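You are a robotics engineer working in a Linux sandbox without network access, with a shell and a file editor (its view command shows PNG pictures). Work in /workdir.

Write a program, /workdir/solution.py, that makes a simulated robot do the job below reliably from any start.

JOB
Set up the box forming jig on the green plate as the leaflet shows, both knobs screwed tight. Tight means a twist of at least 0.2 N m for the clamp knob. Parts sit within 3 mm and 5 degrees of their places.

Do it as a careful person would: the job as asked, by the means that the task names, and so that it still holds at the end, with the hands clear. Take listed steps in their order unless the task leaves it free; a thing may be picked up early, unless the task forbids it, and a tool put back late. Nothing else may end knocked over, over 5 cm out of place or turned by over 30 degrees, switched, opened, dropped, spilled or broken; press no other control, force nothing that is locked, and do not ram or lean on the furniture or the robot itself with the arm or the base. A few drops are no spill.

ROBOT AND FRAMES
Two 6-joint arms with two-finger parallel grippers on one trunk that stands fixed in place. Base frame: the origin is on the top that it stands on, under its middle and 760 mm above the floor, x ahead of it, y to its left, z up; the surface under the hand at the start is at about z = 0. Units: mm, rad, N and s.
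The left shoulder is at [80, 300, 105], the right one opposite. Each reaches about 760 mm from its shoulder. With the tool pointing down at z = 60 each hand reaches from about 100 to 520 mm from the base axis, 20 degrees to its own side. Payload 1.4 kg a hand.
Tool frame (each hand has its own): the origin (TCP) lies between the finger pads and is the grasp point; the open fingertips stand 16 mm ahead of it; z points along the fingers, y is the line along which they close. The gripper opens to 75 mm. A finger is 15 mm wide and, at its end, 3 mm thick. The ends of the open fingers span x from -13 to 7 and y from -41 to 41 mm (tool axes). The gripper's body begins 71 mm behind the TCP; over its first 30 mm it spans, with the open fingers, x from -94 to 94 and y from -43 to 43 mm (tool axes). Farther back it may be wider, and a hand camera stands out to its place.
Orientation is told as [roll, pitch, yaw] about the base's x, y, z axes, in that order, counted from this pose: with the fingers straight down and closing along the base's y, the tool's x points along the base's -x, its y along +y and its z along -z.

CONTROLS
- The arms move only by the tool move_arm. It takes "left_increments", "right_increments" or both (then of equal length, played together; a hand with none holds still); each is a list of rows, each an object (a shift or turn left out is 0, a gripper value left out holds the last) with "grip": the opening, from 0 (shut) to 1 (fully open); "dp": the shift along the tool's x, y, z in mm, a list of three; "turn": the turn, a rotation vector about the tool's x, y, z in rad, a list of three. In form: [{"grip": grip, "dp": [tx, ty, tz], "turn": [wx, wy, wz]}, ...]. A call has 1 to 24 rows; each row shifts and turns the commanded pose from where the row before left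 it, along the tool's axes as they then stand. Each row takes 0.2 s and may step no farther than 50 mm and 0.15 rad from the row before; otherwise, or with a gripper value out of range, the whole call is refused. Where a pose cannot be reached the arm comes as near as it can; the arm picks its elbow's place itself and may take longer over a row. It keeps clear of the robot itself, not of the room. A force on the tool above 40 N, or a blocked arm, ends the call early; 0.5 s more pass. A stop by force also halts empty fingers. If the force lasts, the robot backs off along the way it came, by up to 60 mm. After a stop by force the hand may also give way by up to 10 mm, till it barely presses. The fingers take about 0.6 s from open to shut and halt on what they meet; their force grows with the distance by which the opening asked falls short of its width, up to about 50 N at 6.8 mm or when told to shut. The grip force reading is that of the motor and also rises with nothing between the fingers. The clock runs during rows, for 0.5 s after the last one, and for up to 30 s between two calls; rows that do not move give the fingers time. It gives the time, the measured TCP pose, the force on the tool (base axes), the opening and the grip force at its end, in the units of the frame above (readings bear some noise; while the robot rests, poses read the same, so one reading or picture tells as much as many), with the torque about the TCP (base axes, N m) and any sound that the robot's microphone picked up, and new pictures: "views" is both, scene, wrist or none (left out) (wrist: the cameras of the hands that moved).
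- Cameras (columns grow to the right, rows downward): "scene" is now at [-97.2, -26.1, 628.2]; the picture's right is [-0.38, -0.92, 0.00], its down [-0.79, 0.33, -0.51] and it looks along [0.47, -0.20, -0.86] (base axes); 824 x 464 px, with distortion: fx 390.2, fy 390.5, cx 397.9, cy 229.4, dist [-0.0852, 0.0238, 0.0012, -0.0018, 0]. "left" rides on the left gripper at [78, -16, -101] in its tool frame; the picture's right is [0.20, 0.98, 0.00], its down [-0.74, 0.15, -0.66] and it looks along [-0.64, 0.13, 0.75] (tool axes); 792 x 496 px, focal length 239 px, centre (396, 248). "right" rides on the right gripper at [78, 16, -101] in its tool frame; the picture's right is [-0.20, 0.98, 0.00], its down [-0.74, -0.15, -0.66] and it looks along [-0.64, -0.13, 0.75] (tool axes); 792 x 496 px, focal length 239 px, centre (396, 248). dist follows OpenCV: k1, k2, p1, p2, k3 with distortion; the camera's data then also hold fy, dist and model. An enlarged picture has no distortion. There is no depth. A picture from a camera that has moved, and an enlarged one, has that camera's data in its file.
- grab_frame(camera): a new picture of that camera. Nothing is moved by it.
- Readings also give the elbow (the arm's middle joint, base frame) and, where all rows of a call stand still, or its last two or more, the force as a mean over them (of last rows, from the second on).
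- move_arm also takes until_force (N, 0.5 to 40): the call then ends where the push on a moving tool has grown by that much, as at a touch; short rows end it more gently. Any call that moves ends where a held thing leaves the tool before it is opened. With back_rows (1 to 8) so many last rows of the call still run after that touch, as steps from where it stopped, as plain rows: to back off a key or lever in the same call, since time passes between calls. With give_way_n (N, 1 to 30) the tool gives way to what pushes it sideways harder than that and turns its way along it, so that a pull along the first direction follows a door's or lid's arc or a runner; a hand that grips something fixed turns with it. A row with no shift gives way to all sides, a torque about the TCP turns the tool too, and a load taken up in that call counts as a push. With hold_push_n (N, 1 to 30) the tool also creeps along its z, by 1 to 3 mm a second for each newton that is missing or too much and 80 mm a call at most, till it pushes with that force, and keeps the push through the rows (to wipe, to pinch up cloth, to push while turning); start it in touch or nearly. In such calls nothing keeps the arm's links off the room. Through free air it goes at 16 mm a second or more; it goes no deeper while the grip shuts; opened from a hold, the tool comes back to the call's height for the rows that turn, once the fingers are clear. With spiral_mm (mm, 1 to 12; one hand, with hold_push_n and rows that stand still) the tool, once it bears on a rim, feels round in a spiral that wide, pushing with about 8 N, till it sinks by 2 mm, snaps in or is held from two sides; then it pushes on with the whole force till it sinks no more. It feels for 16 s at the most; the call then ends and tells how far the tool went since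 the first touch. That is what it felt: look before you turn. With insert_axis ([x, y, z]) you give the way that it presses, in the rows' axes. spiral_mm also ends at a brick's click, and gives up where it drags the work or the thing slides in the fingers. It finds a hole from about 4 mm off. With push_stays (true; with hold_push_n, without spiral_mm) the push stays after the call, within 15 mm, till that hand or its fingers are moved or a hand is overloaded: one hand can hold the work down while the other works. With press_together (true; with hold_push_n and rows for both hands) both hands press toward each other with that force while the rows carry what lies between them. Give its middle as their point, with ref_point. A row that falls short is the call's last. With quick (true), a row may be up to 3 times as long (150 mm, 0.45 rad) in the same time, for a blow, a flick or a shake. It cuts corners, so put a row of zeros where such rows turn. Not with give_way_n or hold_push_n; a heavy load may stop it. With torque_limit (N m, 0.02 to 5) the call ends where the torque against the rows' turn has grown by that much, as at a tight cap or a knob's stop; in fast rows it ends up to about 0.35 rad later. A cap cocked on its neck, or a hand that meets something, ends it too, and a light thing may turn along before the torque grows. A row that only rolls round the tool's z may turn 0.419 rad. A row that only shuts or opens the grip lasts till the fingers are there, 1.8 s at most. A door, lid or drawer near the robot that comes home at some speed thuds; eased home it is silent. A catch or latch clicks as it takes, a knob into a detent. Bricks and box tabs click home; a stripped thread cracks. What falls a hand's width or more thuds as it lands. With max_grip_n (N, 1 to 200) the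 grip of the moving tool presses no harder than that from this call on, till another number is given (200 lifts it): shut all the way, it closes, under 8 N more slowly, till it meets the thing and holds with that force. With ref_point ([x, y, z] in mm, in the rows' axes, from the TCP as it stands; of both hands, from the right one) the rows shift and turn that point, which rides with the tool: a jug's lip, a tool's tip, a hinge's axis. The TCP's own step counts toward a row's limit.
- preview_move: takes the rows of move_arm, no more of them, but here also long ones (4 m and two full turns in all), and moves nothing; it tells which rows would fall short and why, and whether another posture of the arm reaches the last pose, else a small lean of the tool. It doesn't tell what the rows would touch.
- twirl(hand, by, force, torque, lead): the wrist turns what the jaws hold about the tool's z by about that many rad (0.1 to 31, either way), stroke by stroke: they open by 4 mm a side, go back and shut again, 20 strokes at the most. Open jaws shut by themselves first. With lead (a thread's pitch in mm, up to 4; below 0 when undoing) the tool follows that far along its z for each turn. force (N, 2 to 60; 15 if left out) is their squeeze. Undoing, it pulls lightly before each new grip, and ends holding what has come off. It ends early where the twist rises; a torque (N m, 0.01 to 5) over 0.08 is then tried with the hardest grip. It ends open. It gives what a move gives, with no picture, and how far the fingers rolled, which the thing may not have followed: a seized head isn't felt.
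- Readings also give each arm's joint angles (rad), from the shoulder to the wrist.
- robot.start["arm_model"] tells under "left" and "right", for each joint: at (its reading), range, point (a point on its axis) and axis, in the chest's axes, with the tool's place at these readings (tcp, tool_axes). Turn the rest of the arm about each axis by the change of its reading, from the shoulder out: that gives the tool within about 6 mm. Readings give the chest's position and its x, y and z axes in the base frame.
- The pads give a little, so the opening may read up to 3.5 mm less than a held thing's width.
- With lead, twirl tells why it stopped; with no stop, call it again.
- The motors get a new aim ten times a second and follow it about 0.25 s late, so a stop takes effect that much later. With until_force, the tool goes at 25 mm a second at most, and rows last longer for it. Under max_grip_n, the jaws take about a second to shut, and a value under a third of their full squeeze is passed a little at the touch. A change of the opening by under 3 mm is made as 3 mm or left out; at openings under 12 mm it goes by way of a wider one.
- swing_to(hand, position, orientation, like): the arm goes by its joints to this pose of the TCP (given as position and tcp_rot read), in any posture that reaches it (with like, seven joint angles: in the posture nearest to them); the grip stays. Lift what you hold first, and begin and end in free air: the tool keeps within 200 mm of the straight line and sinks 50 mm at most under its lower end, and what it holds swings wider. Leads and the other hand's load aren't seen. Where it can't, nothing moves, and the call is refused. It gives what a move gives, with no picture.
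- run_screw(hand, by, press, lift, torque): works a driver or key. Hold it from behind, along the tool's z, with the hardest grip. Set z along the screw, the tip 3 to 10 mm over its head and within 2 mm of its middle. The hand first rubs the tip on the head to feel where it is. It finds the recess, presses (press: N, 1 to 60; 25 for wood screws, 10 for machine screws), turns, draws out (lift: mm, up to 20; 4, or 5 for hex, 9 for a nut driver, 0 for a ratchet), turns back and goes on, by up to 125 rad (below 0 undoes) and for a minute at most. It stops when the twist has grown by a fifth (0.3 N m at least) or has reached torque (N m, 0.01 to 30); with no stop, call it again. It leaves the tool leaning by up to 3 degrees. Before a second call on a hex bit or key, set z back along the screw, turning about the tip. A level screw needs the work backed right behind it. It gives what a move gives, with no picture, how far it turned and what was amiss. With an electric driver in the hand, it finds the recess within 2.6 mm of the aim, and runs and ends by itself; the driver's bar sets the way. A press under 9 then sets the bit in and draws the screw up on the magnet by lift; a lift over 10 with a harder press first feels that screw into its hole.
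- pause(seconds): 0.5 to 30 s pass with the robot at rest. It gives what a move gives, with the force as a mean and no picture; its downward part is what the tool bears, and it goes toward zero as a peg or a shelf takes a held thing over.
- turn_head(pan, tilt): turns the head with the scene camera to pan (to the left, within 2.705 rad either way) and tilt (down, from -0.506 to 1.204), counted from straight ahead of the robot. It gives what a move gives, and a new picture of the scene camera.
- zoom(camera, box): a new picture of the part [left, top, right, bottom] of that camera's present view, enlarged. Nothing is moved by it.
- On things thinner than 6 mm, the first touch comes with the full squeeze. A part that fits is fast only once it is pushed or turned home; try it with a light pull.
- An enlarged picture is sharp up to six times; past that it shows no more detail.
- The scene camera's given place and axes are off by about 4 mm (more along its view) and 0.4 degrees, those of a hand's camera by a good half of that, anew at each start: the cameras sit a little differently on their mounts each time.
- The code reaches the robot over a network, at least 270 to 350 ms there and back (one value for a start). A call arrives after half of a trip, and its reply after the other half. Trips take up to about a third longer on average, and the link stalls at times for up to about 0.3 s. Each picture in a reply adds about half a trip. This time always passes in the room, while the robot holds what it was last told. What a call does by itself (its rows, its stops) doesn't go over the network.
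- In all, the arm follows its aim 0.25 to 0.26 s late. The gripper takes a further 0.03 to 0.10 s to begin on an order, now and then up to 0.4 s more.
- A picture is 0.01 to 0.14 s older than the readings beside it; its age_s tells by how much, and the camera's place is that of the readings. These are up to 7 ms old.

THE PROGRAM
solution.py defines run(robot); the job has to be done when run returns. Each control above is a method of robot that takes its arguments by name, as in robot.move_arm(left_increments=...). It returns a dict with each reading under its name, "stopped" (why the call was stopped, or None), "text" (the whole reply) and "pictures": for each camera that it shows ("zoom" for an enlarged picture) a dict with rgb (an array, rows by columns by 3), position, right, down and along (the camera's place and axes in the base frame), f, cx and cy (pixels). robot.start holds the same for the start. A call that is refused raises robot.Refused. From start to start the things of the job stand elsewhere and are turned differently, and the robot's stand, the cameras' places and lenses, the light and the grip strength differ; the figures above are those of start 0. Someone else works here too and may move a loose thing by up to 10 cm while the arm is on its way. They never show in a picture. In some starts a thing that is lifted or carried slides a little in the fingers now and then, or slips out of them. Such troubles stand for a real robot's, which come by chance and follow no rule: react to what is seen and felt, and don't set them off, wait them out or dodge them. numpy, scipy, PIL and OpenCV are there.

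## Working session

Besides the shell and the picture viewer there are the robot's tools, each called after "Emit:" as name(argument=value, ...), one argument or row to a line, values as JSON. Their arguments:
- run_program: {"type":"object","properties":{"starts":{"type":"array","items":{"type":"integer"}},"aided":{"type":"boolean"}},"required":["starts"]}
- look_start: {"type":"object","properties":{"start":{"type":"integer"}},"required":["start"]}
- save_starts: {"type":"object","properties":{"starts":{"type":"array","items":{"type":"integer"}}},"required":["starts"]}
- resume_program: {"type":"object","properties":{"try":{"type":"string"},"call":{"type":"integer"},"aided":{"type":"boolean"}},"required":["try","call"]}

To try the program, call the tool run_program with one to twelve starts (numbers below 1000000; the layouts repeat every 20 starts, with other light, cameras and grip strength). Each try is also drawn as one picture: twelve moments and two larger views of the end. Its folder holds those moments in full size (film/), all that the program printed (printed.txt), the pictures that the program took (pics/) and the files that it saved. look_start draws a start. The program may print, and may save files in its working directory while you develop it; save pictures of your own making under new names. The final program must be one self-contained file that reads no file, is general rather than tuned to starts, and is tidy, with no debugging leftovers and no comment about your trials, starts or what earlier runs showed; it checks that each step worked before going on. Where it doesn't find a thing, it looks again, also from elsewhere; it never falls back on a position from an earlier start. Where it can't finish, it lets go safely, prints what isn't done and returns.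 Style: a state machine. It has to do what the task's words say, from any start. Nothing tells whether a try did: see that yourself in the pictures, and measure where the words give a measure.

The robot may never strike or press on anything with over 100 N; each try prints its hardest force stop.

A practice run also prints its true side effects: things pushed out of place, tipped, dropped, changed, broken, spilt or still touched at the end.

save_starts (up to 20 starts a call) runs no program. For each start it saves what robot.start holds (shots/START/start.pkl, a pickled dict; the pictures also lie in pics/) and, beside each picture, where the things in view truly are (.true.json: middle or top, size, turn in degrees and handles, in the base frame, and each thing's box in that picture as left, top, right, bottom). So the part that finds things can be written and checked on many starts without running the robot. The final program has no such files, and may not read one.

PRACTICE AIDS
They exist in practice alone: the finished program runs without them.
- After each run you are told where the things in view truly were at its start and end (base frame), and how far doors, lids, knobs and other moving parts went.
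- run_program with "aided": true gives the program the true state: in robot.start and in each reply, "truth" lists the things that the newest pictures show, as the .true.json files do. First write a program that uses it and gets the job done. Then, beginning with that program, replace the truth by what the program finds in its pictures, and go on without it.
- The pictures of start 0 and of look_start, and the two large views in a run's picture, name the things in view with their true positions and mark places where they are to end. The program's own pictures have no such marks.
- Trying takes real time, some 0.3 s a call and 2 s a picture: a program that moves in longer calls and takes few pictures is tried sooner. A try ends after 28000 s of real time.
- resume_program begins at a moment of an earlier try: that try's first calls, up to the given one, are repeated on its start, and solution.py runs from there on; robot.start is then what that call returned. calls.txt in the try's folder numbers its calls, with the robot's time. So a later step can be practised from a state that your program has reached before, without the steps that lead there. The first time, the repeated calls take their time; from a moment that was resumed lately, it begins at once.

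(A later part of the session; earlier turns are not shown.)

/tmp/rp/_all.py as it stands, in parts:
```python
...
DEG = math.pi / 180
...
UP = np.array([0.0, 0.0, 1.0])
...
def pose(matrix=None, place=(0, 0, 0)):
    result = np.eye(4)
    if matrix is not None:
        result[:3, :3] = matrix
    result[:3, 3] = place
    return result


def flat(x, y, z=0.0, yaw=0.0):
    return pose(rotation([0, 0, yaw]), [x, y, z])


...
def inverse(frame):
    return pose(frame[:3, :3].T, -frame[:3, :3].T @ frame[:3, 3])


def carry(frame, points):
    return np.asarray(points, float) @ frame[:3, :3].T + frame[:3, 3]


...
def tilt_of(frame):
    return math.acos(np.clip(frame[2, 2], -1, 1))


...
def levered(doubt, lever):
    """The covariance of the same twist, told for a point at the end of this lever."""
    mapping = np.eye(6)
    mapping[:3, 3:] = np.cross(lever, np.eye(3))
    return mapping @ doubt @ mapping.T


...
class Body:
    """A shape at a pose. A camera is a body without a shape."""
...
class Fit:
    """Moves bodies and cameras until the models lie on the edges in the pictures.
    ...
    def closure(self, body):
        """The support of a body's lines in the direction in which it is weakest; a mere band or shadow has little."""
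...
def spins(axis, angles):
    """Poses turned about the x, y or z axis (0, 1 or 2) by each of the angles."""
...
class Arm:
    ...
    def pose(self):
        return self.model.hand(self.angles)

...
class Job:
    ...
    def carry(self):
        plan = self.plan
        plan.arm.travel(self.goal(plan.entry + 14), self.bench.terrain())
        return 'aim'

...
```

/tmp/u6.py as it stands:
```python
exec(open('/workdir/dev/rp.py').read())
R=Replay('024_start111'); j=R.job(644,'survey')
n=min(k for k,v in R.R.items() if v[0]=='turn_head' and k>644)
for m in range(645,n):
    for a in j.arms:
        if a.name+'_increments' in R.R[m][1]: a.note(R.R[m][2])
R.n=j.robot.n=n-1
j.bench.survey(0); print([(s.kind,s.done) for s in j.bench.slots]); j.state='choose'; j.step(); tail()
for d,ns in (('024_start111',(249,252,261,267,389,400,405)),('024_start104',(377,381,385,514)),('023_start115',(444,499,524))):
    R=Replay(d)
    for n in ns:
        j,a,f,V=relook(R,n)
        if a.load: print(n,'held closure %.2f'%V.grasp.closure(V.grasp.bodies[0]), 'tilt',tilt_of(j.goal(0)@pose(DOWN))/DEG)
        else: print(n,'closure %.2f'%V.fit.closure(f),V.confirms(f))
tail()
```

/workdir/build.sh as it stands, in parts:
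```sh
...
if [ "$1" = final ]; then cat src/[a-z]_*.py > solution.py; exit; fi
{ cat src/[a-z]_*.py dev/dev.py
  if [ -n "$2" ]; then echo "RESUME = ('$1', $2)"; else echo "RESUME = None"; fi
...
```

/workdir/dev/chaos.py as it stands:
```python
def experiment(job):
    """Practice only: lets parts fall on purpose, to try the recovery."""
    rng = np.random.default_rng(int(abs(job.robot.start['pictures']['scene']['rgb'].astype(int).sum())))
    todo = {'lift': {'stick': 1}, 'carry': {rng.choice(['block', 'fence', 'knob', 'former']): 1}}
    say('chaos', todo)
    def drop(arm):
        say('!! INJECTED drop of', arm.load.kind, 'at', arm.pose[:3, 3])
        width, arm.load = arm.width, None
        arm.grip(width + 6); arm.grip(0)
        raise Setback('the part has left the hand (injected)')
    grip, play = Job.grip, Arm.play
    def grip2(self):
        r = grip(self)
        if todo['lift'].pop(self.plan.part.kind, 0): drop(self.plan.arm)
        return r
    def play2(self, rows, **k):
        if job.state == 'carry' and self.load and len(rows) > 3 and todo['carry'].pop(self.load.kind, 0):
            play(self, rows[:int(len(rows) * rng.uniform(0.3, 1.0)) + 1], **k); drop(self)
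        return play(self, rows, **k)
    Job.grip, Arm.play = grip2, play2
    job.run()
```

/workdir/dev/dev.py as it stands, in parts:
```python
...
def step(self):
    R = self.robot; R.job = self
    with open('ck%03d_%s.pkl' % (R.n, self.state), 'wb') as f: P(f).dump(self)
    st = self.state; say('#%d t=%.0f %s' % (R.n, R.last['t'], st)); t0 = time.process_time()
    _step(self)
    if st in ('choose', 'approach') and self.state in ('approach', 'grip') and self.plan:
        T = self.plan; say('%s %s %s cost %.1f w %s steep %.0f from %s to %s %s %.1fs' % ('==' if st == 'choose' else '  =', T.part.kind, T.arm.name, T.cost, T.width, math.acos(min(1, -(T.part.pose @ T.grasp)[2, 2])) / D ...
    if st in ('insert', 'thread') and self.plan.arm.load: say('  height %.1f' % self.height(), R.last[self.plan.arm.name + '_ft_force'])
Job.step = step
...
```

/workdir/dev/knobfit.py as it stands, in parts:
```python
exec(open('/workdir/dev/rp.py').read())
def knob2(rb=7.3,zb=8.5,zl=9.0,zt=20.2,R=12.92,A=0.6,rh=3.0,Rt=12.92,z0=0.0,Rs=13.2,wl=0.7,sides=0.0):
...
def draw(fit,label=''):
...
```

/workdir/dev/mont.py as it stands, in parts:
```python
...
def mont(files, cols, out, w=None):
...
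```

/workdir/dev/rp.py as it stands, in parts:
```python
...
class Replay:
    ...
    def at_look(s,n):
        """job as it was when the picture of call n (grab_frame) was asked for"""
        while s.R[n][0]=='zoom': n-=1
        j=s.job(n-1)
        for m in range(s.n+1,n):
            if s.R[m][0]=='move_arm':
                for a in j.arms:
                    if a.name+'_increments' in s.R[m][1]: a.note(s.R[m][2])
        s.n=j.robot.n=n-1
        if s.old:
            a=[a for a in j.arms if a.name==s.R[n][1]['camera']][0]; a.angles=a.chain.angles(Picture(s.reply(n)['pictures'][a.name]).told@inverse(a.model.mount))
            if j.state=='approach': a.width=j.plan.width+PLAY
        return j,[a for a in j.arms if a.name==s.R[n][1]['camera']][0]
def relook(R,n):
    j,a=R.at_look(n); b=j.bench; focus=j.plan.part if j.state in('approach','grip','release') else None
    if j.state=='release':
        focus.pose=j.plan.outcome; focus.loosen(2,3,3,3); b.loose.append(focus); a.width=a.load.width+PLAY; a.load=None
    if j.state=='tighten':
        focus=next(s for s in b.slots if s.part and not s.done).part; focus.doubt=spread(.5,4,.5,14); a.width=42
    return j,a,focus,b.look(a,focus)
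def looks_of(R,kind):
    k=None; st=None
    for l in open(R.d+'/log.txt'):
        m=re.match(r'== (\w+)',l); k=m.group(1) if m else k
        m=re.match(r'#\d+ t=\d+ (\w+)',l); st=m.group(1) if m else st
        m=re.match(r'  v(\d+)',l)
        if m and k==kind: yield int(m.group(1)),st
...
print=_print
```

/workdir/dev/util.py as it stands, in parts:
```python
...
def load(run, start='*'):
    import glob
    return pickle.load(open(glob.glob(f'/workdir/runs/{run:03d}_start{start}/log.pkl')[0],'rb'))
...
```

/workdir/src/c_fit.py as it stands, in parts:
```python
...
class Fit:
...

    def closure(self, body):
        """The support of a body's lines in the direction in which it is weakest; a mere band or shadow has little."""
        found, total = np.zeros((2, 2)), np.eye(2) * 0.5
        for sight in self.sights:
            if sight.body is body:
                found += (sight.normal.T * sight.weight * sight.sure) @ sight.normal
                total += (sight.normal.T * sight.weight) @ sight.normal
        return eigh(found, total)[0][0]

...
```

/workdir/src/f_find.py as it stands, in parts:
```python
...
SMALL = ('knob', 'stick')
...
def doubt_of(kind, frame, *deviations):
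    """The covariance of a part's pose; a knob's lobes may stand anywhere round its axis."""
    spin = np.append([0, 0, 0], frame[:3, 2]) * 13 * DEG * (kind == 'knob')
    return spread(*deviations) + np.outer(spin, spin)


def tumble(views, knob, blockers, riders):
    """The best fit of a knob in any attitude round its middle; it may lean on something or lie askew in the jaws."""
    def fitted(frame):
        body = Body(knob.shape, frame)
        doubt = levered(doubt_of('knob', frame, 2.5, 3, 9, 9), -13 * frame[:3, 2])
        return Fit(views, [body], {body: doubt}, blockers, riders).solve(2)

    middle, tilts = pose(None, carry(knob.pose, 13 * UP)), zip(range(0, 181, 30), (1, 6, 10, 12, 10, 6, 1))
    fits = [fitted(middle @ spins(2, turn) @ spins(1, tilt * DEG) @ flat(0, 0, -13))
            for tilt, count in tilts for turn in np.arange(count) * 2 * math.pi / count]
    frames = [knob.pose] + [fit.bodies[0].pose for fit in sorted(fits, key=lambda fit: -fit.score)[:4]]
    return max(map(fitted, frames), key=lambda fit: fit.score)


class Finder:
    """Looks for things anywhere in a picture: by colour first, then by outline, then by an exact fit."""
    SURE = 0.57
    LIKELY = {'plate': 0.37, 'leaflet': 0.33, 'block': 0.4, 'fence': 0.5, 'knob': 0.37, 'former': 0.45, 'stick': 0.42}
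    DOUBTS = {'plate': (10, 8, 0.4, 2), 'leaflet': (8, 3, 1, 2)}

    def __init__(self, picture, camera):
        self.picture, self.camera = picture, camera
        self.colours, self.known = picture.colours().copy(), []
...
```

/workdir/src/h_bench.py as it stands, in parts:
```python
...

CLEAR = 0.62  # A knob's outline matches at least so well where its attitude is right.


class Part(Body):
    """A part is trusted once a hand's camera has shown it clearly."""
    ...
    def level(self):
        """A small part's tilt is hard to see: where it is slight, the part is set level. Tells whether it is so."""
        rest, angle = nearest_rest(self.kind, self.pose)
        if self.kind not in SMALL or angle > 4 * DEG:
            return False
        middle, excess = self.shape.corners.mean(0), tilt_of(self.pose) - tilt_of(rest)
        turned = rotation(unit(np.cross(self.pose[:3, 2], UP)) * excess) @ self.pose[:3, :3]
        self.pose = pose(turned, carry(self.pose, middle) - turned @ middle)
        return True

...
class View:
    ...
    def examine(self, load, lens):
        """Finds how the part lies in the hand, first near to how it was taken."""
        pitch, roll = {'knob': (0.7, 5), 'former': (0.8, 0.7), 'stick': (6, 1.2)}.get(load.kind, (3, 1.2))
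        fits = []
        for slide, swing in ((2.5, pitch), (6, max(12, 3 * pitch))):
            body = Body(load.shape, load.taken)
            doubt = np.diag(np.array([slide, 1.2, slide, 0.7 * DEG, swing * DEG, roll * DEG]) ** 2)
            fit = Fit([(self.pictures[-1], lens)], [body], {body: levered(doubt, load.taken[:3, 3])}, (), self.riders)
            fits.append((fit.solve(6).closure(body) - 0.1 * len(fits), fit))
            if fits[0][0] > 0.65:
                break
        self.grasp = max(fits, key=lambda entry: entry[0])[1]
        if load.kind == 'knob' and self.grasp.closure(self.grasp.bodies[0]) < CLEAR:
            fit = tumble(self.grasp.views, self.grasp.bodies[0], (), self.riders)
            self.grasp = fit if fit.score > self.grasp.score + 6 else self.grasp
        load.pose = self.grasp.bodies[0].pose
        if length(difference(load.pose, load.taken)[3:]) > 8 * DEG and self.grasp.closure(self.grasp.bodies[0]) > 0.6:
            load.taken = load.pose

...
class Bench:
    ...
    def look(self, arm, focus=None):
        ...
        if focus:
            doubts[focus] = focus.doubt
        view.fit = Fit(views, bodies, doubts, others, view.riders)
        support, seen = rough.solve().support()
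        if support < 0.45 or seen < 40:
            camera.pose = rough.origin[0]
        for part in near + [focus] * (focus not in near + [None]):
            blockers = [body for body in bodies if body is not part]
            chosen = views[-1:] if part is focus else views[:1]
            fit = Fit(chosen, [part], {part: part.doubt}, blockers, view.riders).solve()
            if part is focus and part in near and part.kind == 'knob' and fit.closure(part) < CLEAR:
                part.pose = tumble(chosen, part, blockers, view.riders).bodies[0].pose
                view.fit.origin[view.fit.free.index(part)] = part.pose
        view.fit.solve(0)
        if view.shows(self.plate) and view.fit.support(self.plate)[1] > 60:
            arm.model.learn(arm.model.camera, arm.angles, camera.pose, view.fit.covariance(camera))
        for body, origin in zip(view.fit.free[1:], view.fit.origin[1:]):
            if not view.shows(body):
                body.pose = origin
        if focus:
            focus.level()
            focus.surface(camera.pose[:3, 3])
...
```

```bash
cd /workdir && cat > /tmp/u7.py <<'E'
exec(open('/workdir/dev/knobfit.py').read())
R=Replay('024_start111'); ims=[]
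for n in (249,252):
    rec=[]; T=tumble
    def spy(views,knob,bl,ri):
        S=Fit.solve
        def solve(s,*a,**k): r=S(s,*a,**k); rec.append(s); return r
        Fit.solve=solve; r=T(views,knob,bl,ri); Fit.solve=S; return r
    tumble=spy; j,a,f,V=relook(R,n); tumble=T
    rec.sort(key=lambda f:-f.score)
    near=[f for f in rec if 35<tilt_of(f.bodies[0].pose)/DEG<70][:2]
    for f in rec[:2]+near: b=f.bodies[0]; ims.append(draw(f,'t%.0f sc %.0f clo %.2f z%.0f'%(tilt_of(b.pose)/DEG,f.score,f.closure(b),b.pose[2,3])))
mont(ims,4,'/workdir/out/a.png')
E
python3 /tmp/u7.py
```

```text
(no output)
```

View /workdir/out/a.png

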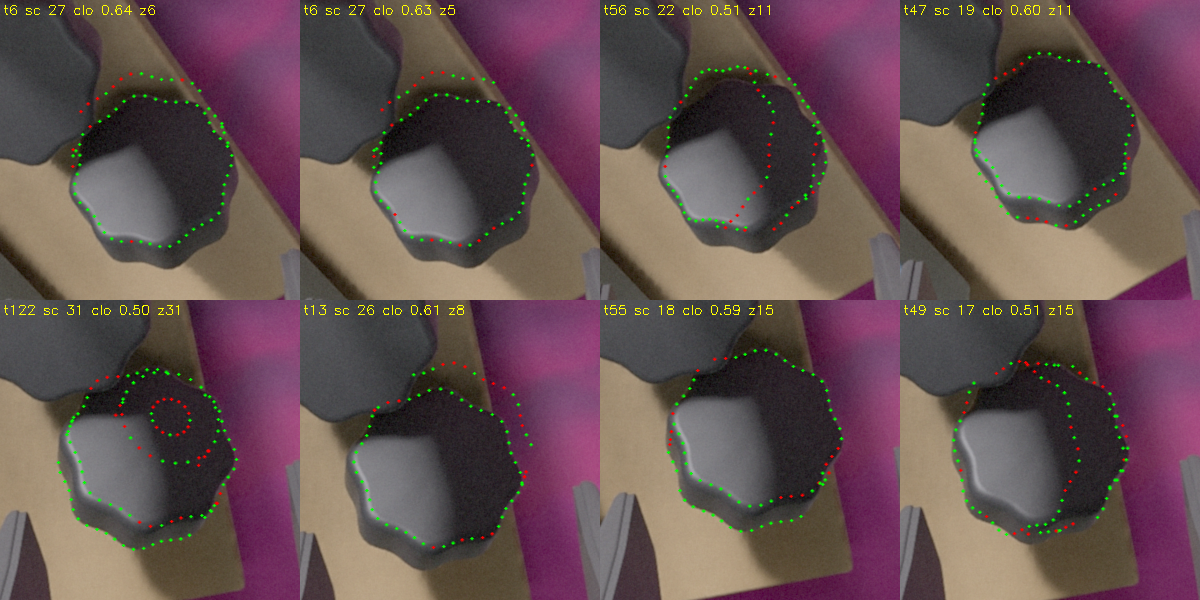

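```bash
cd /workdir && python3 - <<'E'
def sub(p,a,b):
    s=open(p).read(); assert s.count(a)==1,(p,a,s.count(a)); open(p,'w').write(s.replace(a,b))
sub('src/f_find.py',"for fit in sorted(fits, key=lambda fit: -fit.score)[:4]]","for fit in sorted(fits, key=Fit.surplus)[-5:]]")
sub('src/f_find.py',"return max(map(fitted, frames), key=lambda fit: fit.score)","return max(map(fitted, frames), key=Fit.surplus)")
sub('src/c_fit.py','''    def closure(self, body):''','''    def surplus(self):
        """How far the lines that lie on an edge outweigh those that do not."""
        support, seen = self.support()
        return (support - 0.52) * seen

    def closure(self, body):''')
sub('src/h_bench.py',"fit.score > self.grasp.score + 6","fit.surplus() > self.grasp.surplus() + 4")
E
cat > /tmp/u8.py <<'E'
exec(open('/workdir/dev/rp.py').read())
os.makedirs('/tmp/rp/p%d'%os.getpid(),exist_ok=True); os.chdir('/tmp/rp/p%d'%os.getpid())
CLEAR=0.99
T=tumble; rec=[]
def tumble(views,knob,bl,ri):
    S=Fit.solve; t0=tilt_of(knob.pose); ax=knob.pose[:3,2].copy(); rec.clear()
    def solve(s,*a,**k): r=S(s,*a,**k); rec.append(s); return r
    Fit.solve=solve; r=T(views,knob,bl,ri); Fit.solve=S
    b=r.bodies[0]; g=max((f for f in rec if f.bodies[0].pose[:3,2]@b.pose[:3,2]<0.93),key=Fit.surplus)
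    print(name,'was t%.0f turned %.0f t%.0f sur %.0f clo %.2f | other %.0f away sur %.0f'%(t0/DEG,math.acos(min(1,ax@b.pose[:3,2]))/DEG,tilt_of(b.pose)/DEG,r.surplus(),r.closure(b),math.acos(g.bodies[0].pose[:3,2]@b.pose[:3,2])/DEG,g.surplus()),flush=True)
    return r
for d in sys.argv[1:]:
    R=Replay(d); last=None
    for n,st in looks_of(R,'knob'):
        if st=='tighten' or st==last and st=='aim': continue
        last=st; name='%s %d %s'%(d[-3:],n,st)
        try: relook(R,n)
        except Exception as e: print(name,'ERR',repr(e)[:50])
E
export OMP_NUM_THREADS=1; (timeout 570 python3 /tmp/u8.py 024_start111 023_start115 024_start107 > /tmp/o1.txt 2>&1 &  timeout 570 python3 /tmp/u8.py 024_start104 021_start97 023_start135 024_start114 > /tmp/o2.txt 2>&1; wait); cat /tmp/o1.txt /tmp/o2.txt | awk '{t=$7+0; printf "%s\n",$0}' | sed 's/ away sur/°/; s/turned/Δ/; s/approach/app/' | paste - - | cut -c1-200
```

```text
111 249 app was t1 Δ 51 t52 sur 17 clo 0.74 | other 47° 11	111 252 grip was t0 Δ 53 t53 sur 15 clo 0.68 | other 51° 11
111 261 aim was t180 Δ 54 t126 sur 16 clo 0.79 | other 33° 12	111 385 release was t1 Δ 5 t5 sur 17 clo 0.78 | other 28° 11
111 389 app was t1 Δ 4 t5 sur 17 clo 0.73 | other 28° 3	111 393 grip was t1 Δ 1 t1 sur 16 clo 0.72 | other 30° 9
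111 400 aim was t179 Δ 4 t175 sur 16 clo 0.73 | other 36° 11	111 413 release was t1 Δ 5 t5 sur 16 clo 0.72 | other 23° 7
111 511 app was t3 Δ 2 t5 sur 10 clo 0.67 | other 29° 5	111 515 grip was t0 Δ 4 t4 sur 15 clo 0.72 | other 27° 9
111 522 aim was t180 Δ 6 t174 sur 13 clo 0.67 | other 33° 11	111 536 release was t1 Δ 2 t3 sur 18 clo 0.74 | other 28° 13
115 227 app was t2 Δ 2 t4 sur 15 clo 0.70 | other 31° 9	115 230 grip was t1 Δ 2 t4 sur 14 clo 0.69 | other 31° 9
115 237 aim was t180 Δ 6 t174 sur 10 clo 0.63 | other 38° 9	115 265 release was t1 Δ 2 t3 sur 16 clo 0.74 | other 34° 10
115 361 app was t90 Δ 0 t90 sur 17 clo 0.66 | other 173° -3	115 365 app was t90 Δ 0 t90 sur 15 clo 0.73 | other 179° -2
115 376 app was t91 Δ 0 t91 sur 11 clo 0.64 | other 31° -2	115 379 grip was t90 Δ 2 t91 sur 14 clo 0.60 | other 34° -1
115 391 aim was t75 Δ 0 t76 sur 16 clo 0.68 | other 169° -4	115 416 release was t89 Δ 1 t88 sur 15 clo 0.63 | other 54° -7
115 421 app was t90 Δ 1 t91 sur 16 clo 0.72 | other 177° 1	115 424 grip was t90 Δ 0 t90 sur 16 clo 0.73 | other 176° -2
115 444 app was t0 Δ 52 t52 sur 14 clo 0.64 | other 47° 6	115 499 app was t90 Δ 81 t52 sur 17 clo 0.72 | other 64° 2
115 524 app was t37 Δ 15 t52 sur 17 clo 0.78 | other 26° 14	115 528 grip was t35 Δ 16 t49 sur 19 clo 0.80 | other 40° 11
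115 538 aim was t165 Δ 19 t148 sur 16 clo 0.79 | other 47° 11	115 552 release was t0 Δ 5 t5 sur 18 clo 0.77 | other 26° 12
115 559 app was t1 Δ 2 t3 sur 16 clo 0.71 | other 30° 11	115 562 grip was t1 Δ 2 t3 sur 14 clo 0.67 | other 32° 11
115 569 aim was t179 Δ 6 t174 sur 10 clo 0.55 | other 32° 8	115 614 release was t1 Δ 2 t3 sur 18 clo 0.75 | other 29° 12
107 246 app was t1 Δ 1 t2 sur 19 clo 0.75 | other 60° 9	107 249 grip was t1 Δ 5 t5 sur 17 clo 0.73 | other 31° 8
107 256 aim was t175 Δ 3 t174 sur 13 clo 0.63 | other 38° 11	107 269 release was t1 Δ 6 t6 sur 17 clo 0.72 | other 35° 13
107 367 app was t1 Δ 5 t6 sur 14 clo 0.68 | other 31° 10	107 370 grip was t0 Δ 5 t5 sur 16 clo 0.72 | other 31° 11
107 377 aim was t179 Δ 5 t175 sur 13 clo 0.66 | other 38° 11	107 398 release was t1 Δ 3 t4 sur 19 clo 0.77 | other 31° 12
104 224 app was t1 Δ 3 t4 sur 18 clo 0.74 | other 49° 6	104 227 grip was t1 Δ 5 t6 sur 18 clo 0.75 | other 24° 8
104 247 app was t1 Δ 1 t2 sur 16 clo 0.70 | other 28° 15	104 250 grip was t0 Δ 5 t5 sur 16 clo 0.71 | other 33° 15
104 257 aim was t180 Δ 1 t179 sur 17 clo 0.75 | other 32° 11	104 273 release was t1 Δ 3 t4 sur 17 clo 0.73 | other 28° 11
104 377 app was t90 Δ 26 t116 sur 28 clo 0.73 | other 69° 5	104 381 app was t175 Δ 59 t116 sur 26 clo 0.74 | other 66° 4
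104 385 app was t0 Δ 117 t117 sur 18 clo 0.75 | other 177° 10	104 388 grip was t0 Δ 116 t116 sur 17 clo 0.78 | other 141° 7
104 395 aim was t180 Δ 116 t63 sur 27 clo 0.80 | other 176° 14	104 491 app was t81 Δ 2 t80 sur -1 clo 0.18 | other 172° -4
104 514 app was t0 Δ 93 t93 sur 10 clo 0.55 | other 89° 3	104 545 app was t105 Δ 39 t66 sur -3 clo 0.36 | other 90° -4
104 558 app was t90 Δ 165 t99 sur 6 clo 0.64 | other 176° 6	104 591 app was t102 Δ 74 t30 sur -3 clo 0.39 | other 50° -4
104 624 app was t98 Δ 4 t94 sur 1 clo 0.37 | other 177° -2	t97 174 app was t1 Δ 6 t6 sur 18 clo 0.74 | other 38° 10
t97 177 grip was t1 Δ 2 t3 sur 17 clo 0.75 | other 32° 13	t97 186 aim was t180 Δ 5 t175 sur 11 clo 0.61 | other 38° 9
t97 198 release was t1 Δ 3 t4 sur 16 clo 0.74 | other 31° 13	t97 292 app was t90 Δ 0 t91 sur 15 clo 0.60 | other 31° -1
t97 296 grip was t88 Δ 3 t91 sur 16 clo 0.61 | other 50° -5	t97 304 aim was t75 Δ 0 t75 sur 15 clo 0.64 | other 148° -1
t97 314 release was t89 Δ 0 t89 sur 17 clo 0.61 | other 95° -5	t97 318 app was t89 Δ 2 t87 sur 17 clo 0.75 | other 29° 11
t97 322 grip was t89 Δ 2 t88 sur 18 clo 0.77 | other 24° 12	t97 331 aim was t135 Δ 15 t150 sur 12 clo 0.78 | other 28° 12
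t97 342 release was t0 Δ 5 t5 sur 17 clo 0.83 | other 29° 7	t97 346 app was t1 Δ 3 t4 sur 16 clo 0.69 | other 29° 11
t97 349 grip was t1 Δ 3 t4 sur 15 clo 0.69 | other 29° 10	t97 358 aim was t179 Δ 1 t178 sur 11 clo 0.63 | other 52° 11
t97 373 release was t1 Δ 3 t4 sur 17 clo 0.75 | other 31° 11	135 200 app was t1 Δ 2 t3 sur 18 clo 0.75 | other 67° 7
135 203 grip was t0 Δ 6 t7 sur 14 clo 0.67 | other 26° 8	135 210 aim was t180 Δ 6 t174 sur 12 clo 0.67 | other 37° 9
135 226 release was t1 Δ 4 t4 sur 17 clo 0.74 | other 68° 7	135 321 app was t91 Δ 0 t91 sur 19 clo 0.69 | other 100° 2
135 324 grip was t90 Δ 0 t89 sur 15 clo 0.72 | other 176° 7	135 353 app was t90 Δ 1 t91 sur 19 clo 0.66 | other 37° 4
135 356 grip was t90 Δ 0 t89 sur 19 clo 0.68 | other 32° 3	135 364 aim was t75 Δ 1 t76 sur 18 clo 0.68 | other 31° 7
135 394 release was t90 Δ 1 t89 sur 19 clo 0.67 | other 56° 1	135 399 app was t90 Δ 2 t92 sur 17 clo 0.63 | other 177° 4
135 403 grip was t90 Δ 1 t92 sur 16 clo 0.70 | other 86° -3	135 415 aim was t121 Δ 3 t118 sur 13 clo 0.71 | other 23° 6
135 428 release was t1 Δ 3 t2 sur 20 clo 0.73 | other 150° 5	135 432 app was t0 Δ 2 t2 sur 18 clo 0.75 | other 22° 9
135 435 grip was t1 Δ 2 t3 sur 16 clo 0.71 | other 22° 8	135 443 aim was t179 Δ 5 t175 sur 12 clo 0.65 | other 52° 10
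135 455 release was t1 Δ 5 t5 sur 17 clo 0.73 | other 68° 6	114 169 app was t1 Δ 2 t3 sur 18 clo 0.76 | other 30° 13
114 172 grip was t1 Δ 5 t5 sur 17 clo 0.74 | other 33° 14	114 180 aim was t174 Δ 7 t174 sur 11 clo 0.59 | other 33° 11
114 194 release was t1 Δ 2 t3 sur 17 clo 0.75 | other 31° 12	114 292 app was t2 Δ 2 t4 sur 17 clo 0.74 | other 30° 12
114 296 grip was t0 Δ 5 t5 sur 13 clo 0.68 | other 34° 12	114 303 aim was t179 Δ 5 t175 sur 12 clo 0.61 | other 46° 11
114 316 release was t1 Δ 2 t3 sur 17 clo 0.74 | other 31° 13	
```

```bash
cd /workdir && python3 - <<'E'
def sub(p,a,b):
    s=open(p).read(); assert s.count(a)==1,(p,a,s.count(a)); open(p,'w').write(s.replace(a,b))
s=open('src/f_find.py').read()
a=s.index('def tumble('); b=s.index('class Finder:')
s=s[:a]+'''def tumble(fit, knob):
    """A knob may lean on something or lie askew in the jaws. Where its fit is poor, every other attitude is tried."""
    def fitted(frame):
        body = Body(knob.shape, frame)
        doubt = levered(doubt_of('knob', frame, 2.5, 3, 9, 9), -13 * frame[:3, 2])
        return Fit(fit.views, [body], {body: doubt}, fit.blockers, fit.riders).solve(2)

    if fit.closure(knob) > 0.62:
        return fit
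    middle, tilts = pose(None, carry(knob.pose, 13 * UP)), zip(range(0, 181, 30), (1, 6, 10, 12, 10, 6, 1))
    fits = [fitted(middle @ spins(2, turn) @ spins(1, tilt * DEG) @ flat(0, 0, -13))
            for tilt, count in tilts for turn in np.arange(count) * 2 * math.pi / count]
    best = max((fitted(each.bodies[0].pose) for each in sorted(fits, key=Fit.surplus)[-5:]), key=Fit.surplus)
    turned = tilt_of(inverse(knob.pose) @ best.bodies[0].pose) > 12 * DEG
    return best if turned and best.surplus() > fitted(knob.pose).surplus() + 2 else fit


'''+s[b:]
open('src/f_find.py','w').write(s)
p='src/h_bench.py'
sub(p,'''CLEAR = 0.62  # A knob's outline matches at least so well where its attitude is right.


''','')
sub(p,'''        if load.kind == 'knob' and self.grasp.closure(self.grasp.bodies[0]) < CLEAR:
            fit = tumble(self.grasp.views, self.grasp.bodies[0], (), self.riders)
            self.grasp = fit if fit.surplus() > self.grasp.surplus() + 4 else self.grasp
''','''        if load.kind == 'knob':
            self.grasp = tumble(self.grasp, self.grasp.bodies[0])
''')
sub(p,'''            chosen = views[-1:] if part is focus else views[:1]
            fit = Fit(chosen, [part], {part: part.doubt}, blockers, view.riders).solve()
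            if part is focus and part in near and part.kind == 'knob' and fit.closure(part) < CLEAR:
                part.pose = tumble(chosen, part, blockers, view.riders).bodies[0].pose
                view.fit.origin[view.fit.free.index(part)] = part.pose
''','''            fit = Fit(views[-1:] if part is focus else views[:1], [part], {part: part.doubt}, blockers, view.riders)
            fit.solve()
            found = tumble(fit, part).bodies[0] if part is focus and part in near and part.kind == 'knob' else part
            if found is not part:
                part.pose = view.fit.origin[view.fit.free.index(part)] = found.pose
''')
sub(p,"if self.kind not in SMALL or angle > 4 * DEG:","if self.kind not in SMALL or angle > (7.5 if self.kind == 'knob' else 4) * DEG:")
sub('dev/dev.py',"if st in ('insert', 'thread')","if st in ('insert', 'centre', 'thread')")
sub('dev/chaos.py',"todo = {'lift': {'stick': 1}, 'carry': {rng.choice(['block', 'fence', 'knob', 'former']): 1}}",
 "todo = {'lift': {rng.choice(['block', 'fence', 'knob', 'former']): 1}, 'carry': {rng.choice(['block', 'fence', 'knob', 'knob', 'former', 'stick']): 1}}")
E
python3 /tmp/u6.py | cut -c1-160 | head -18; ./build.sh "" "" chaos
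```

```text
[('block', True), ('block', True), ('block', True), ('block', True), ('fence', True), ('fence', True), ('knob', True), ('knob', True), ('former', False), ('stic
  s650 8.0s plate [ 244. -156.   -0.] -96.0 | former [ 265. -177.   42.] t26 q0.76 | stick [ 218. -451.    3.] t0 q0.00 
  seated 0.77/187 0.00/0 0.74/110 0.82/117 0.78/122 0.80/134 0.00/0 0.45/69 0.00/0
#650 t=1168 choose
== former right cost 1.1 w 20 steep 26 from [ 265.1 -176.6   42.3] to [ 244. -156.    8.] slot 0.2s
249 closure 0.65 True
252 closure 0.60 True
261 held closure 0.79 tilt 53.75604644807447
267 held closure 0.79 tilt 53.43954715924447
389 closure 0.69 True
400 held closure 0.72 tilt 0.6289156739430581
405 held closure 0.70 tilt 0.6751398401347171
377 closure 0.73 True
381 closure 0.75 True
385 closure 0.68 True
514 closure 0.60 True
444 closure 0.64 True
499 closure 0.64 True
```

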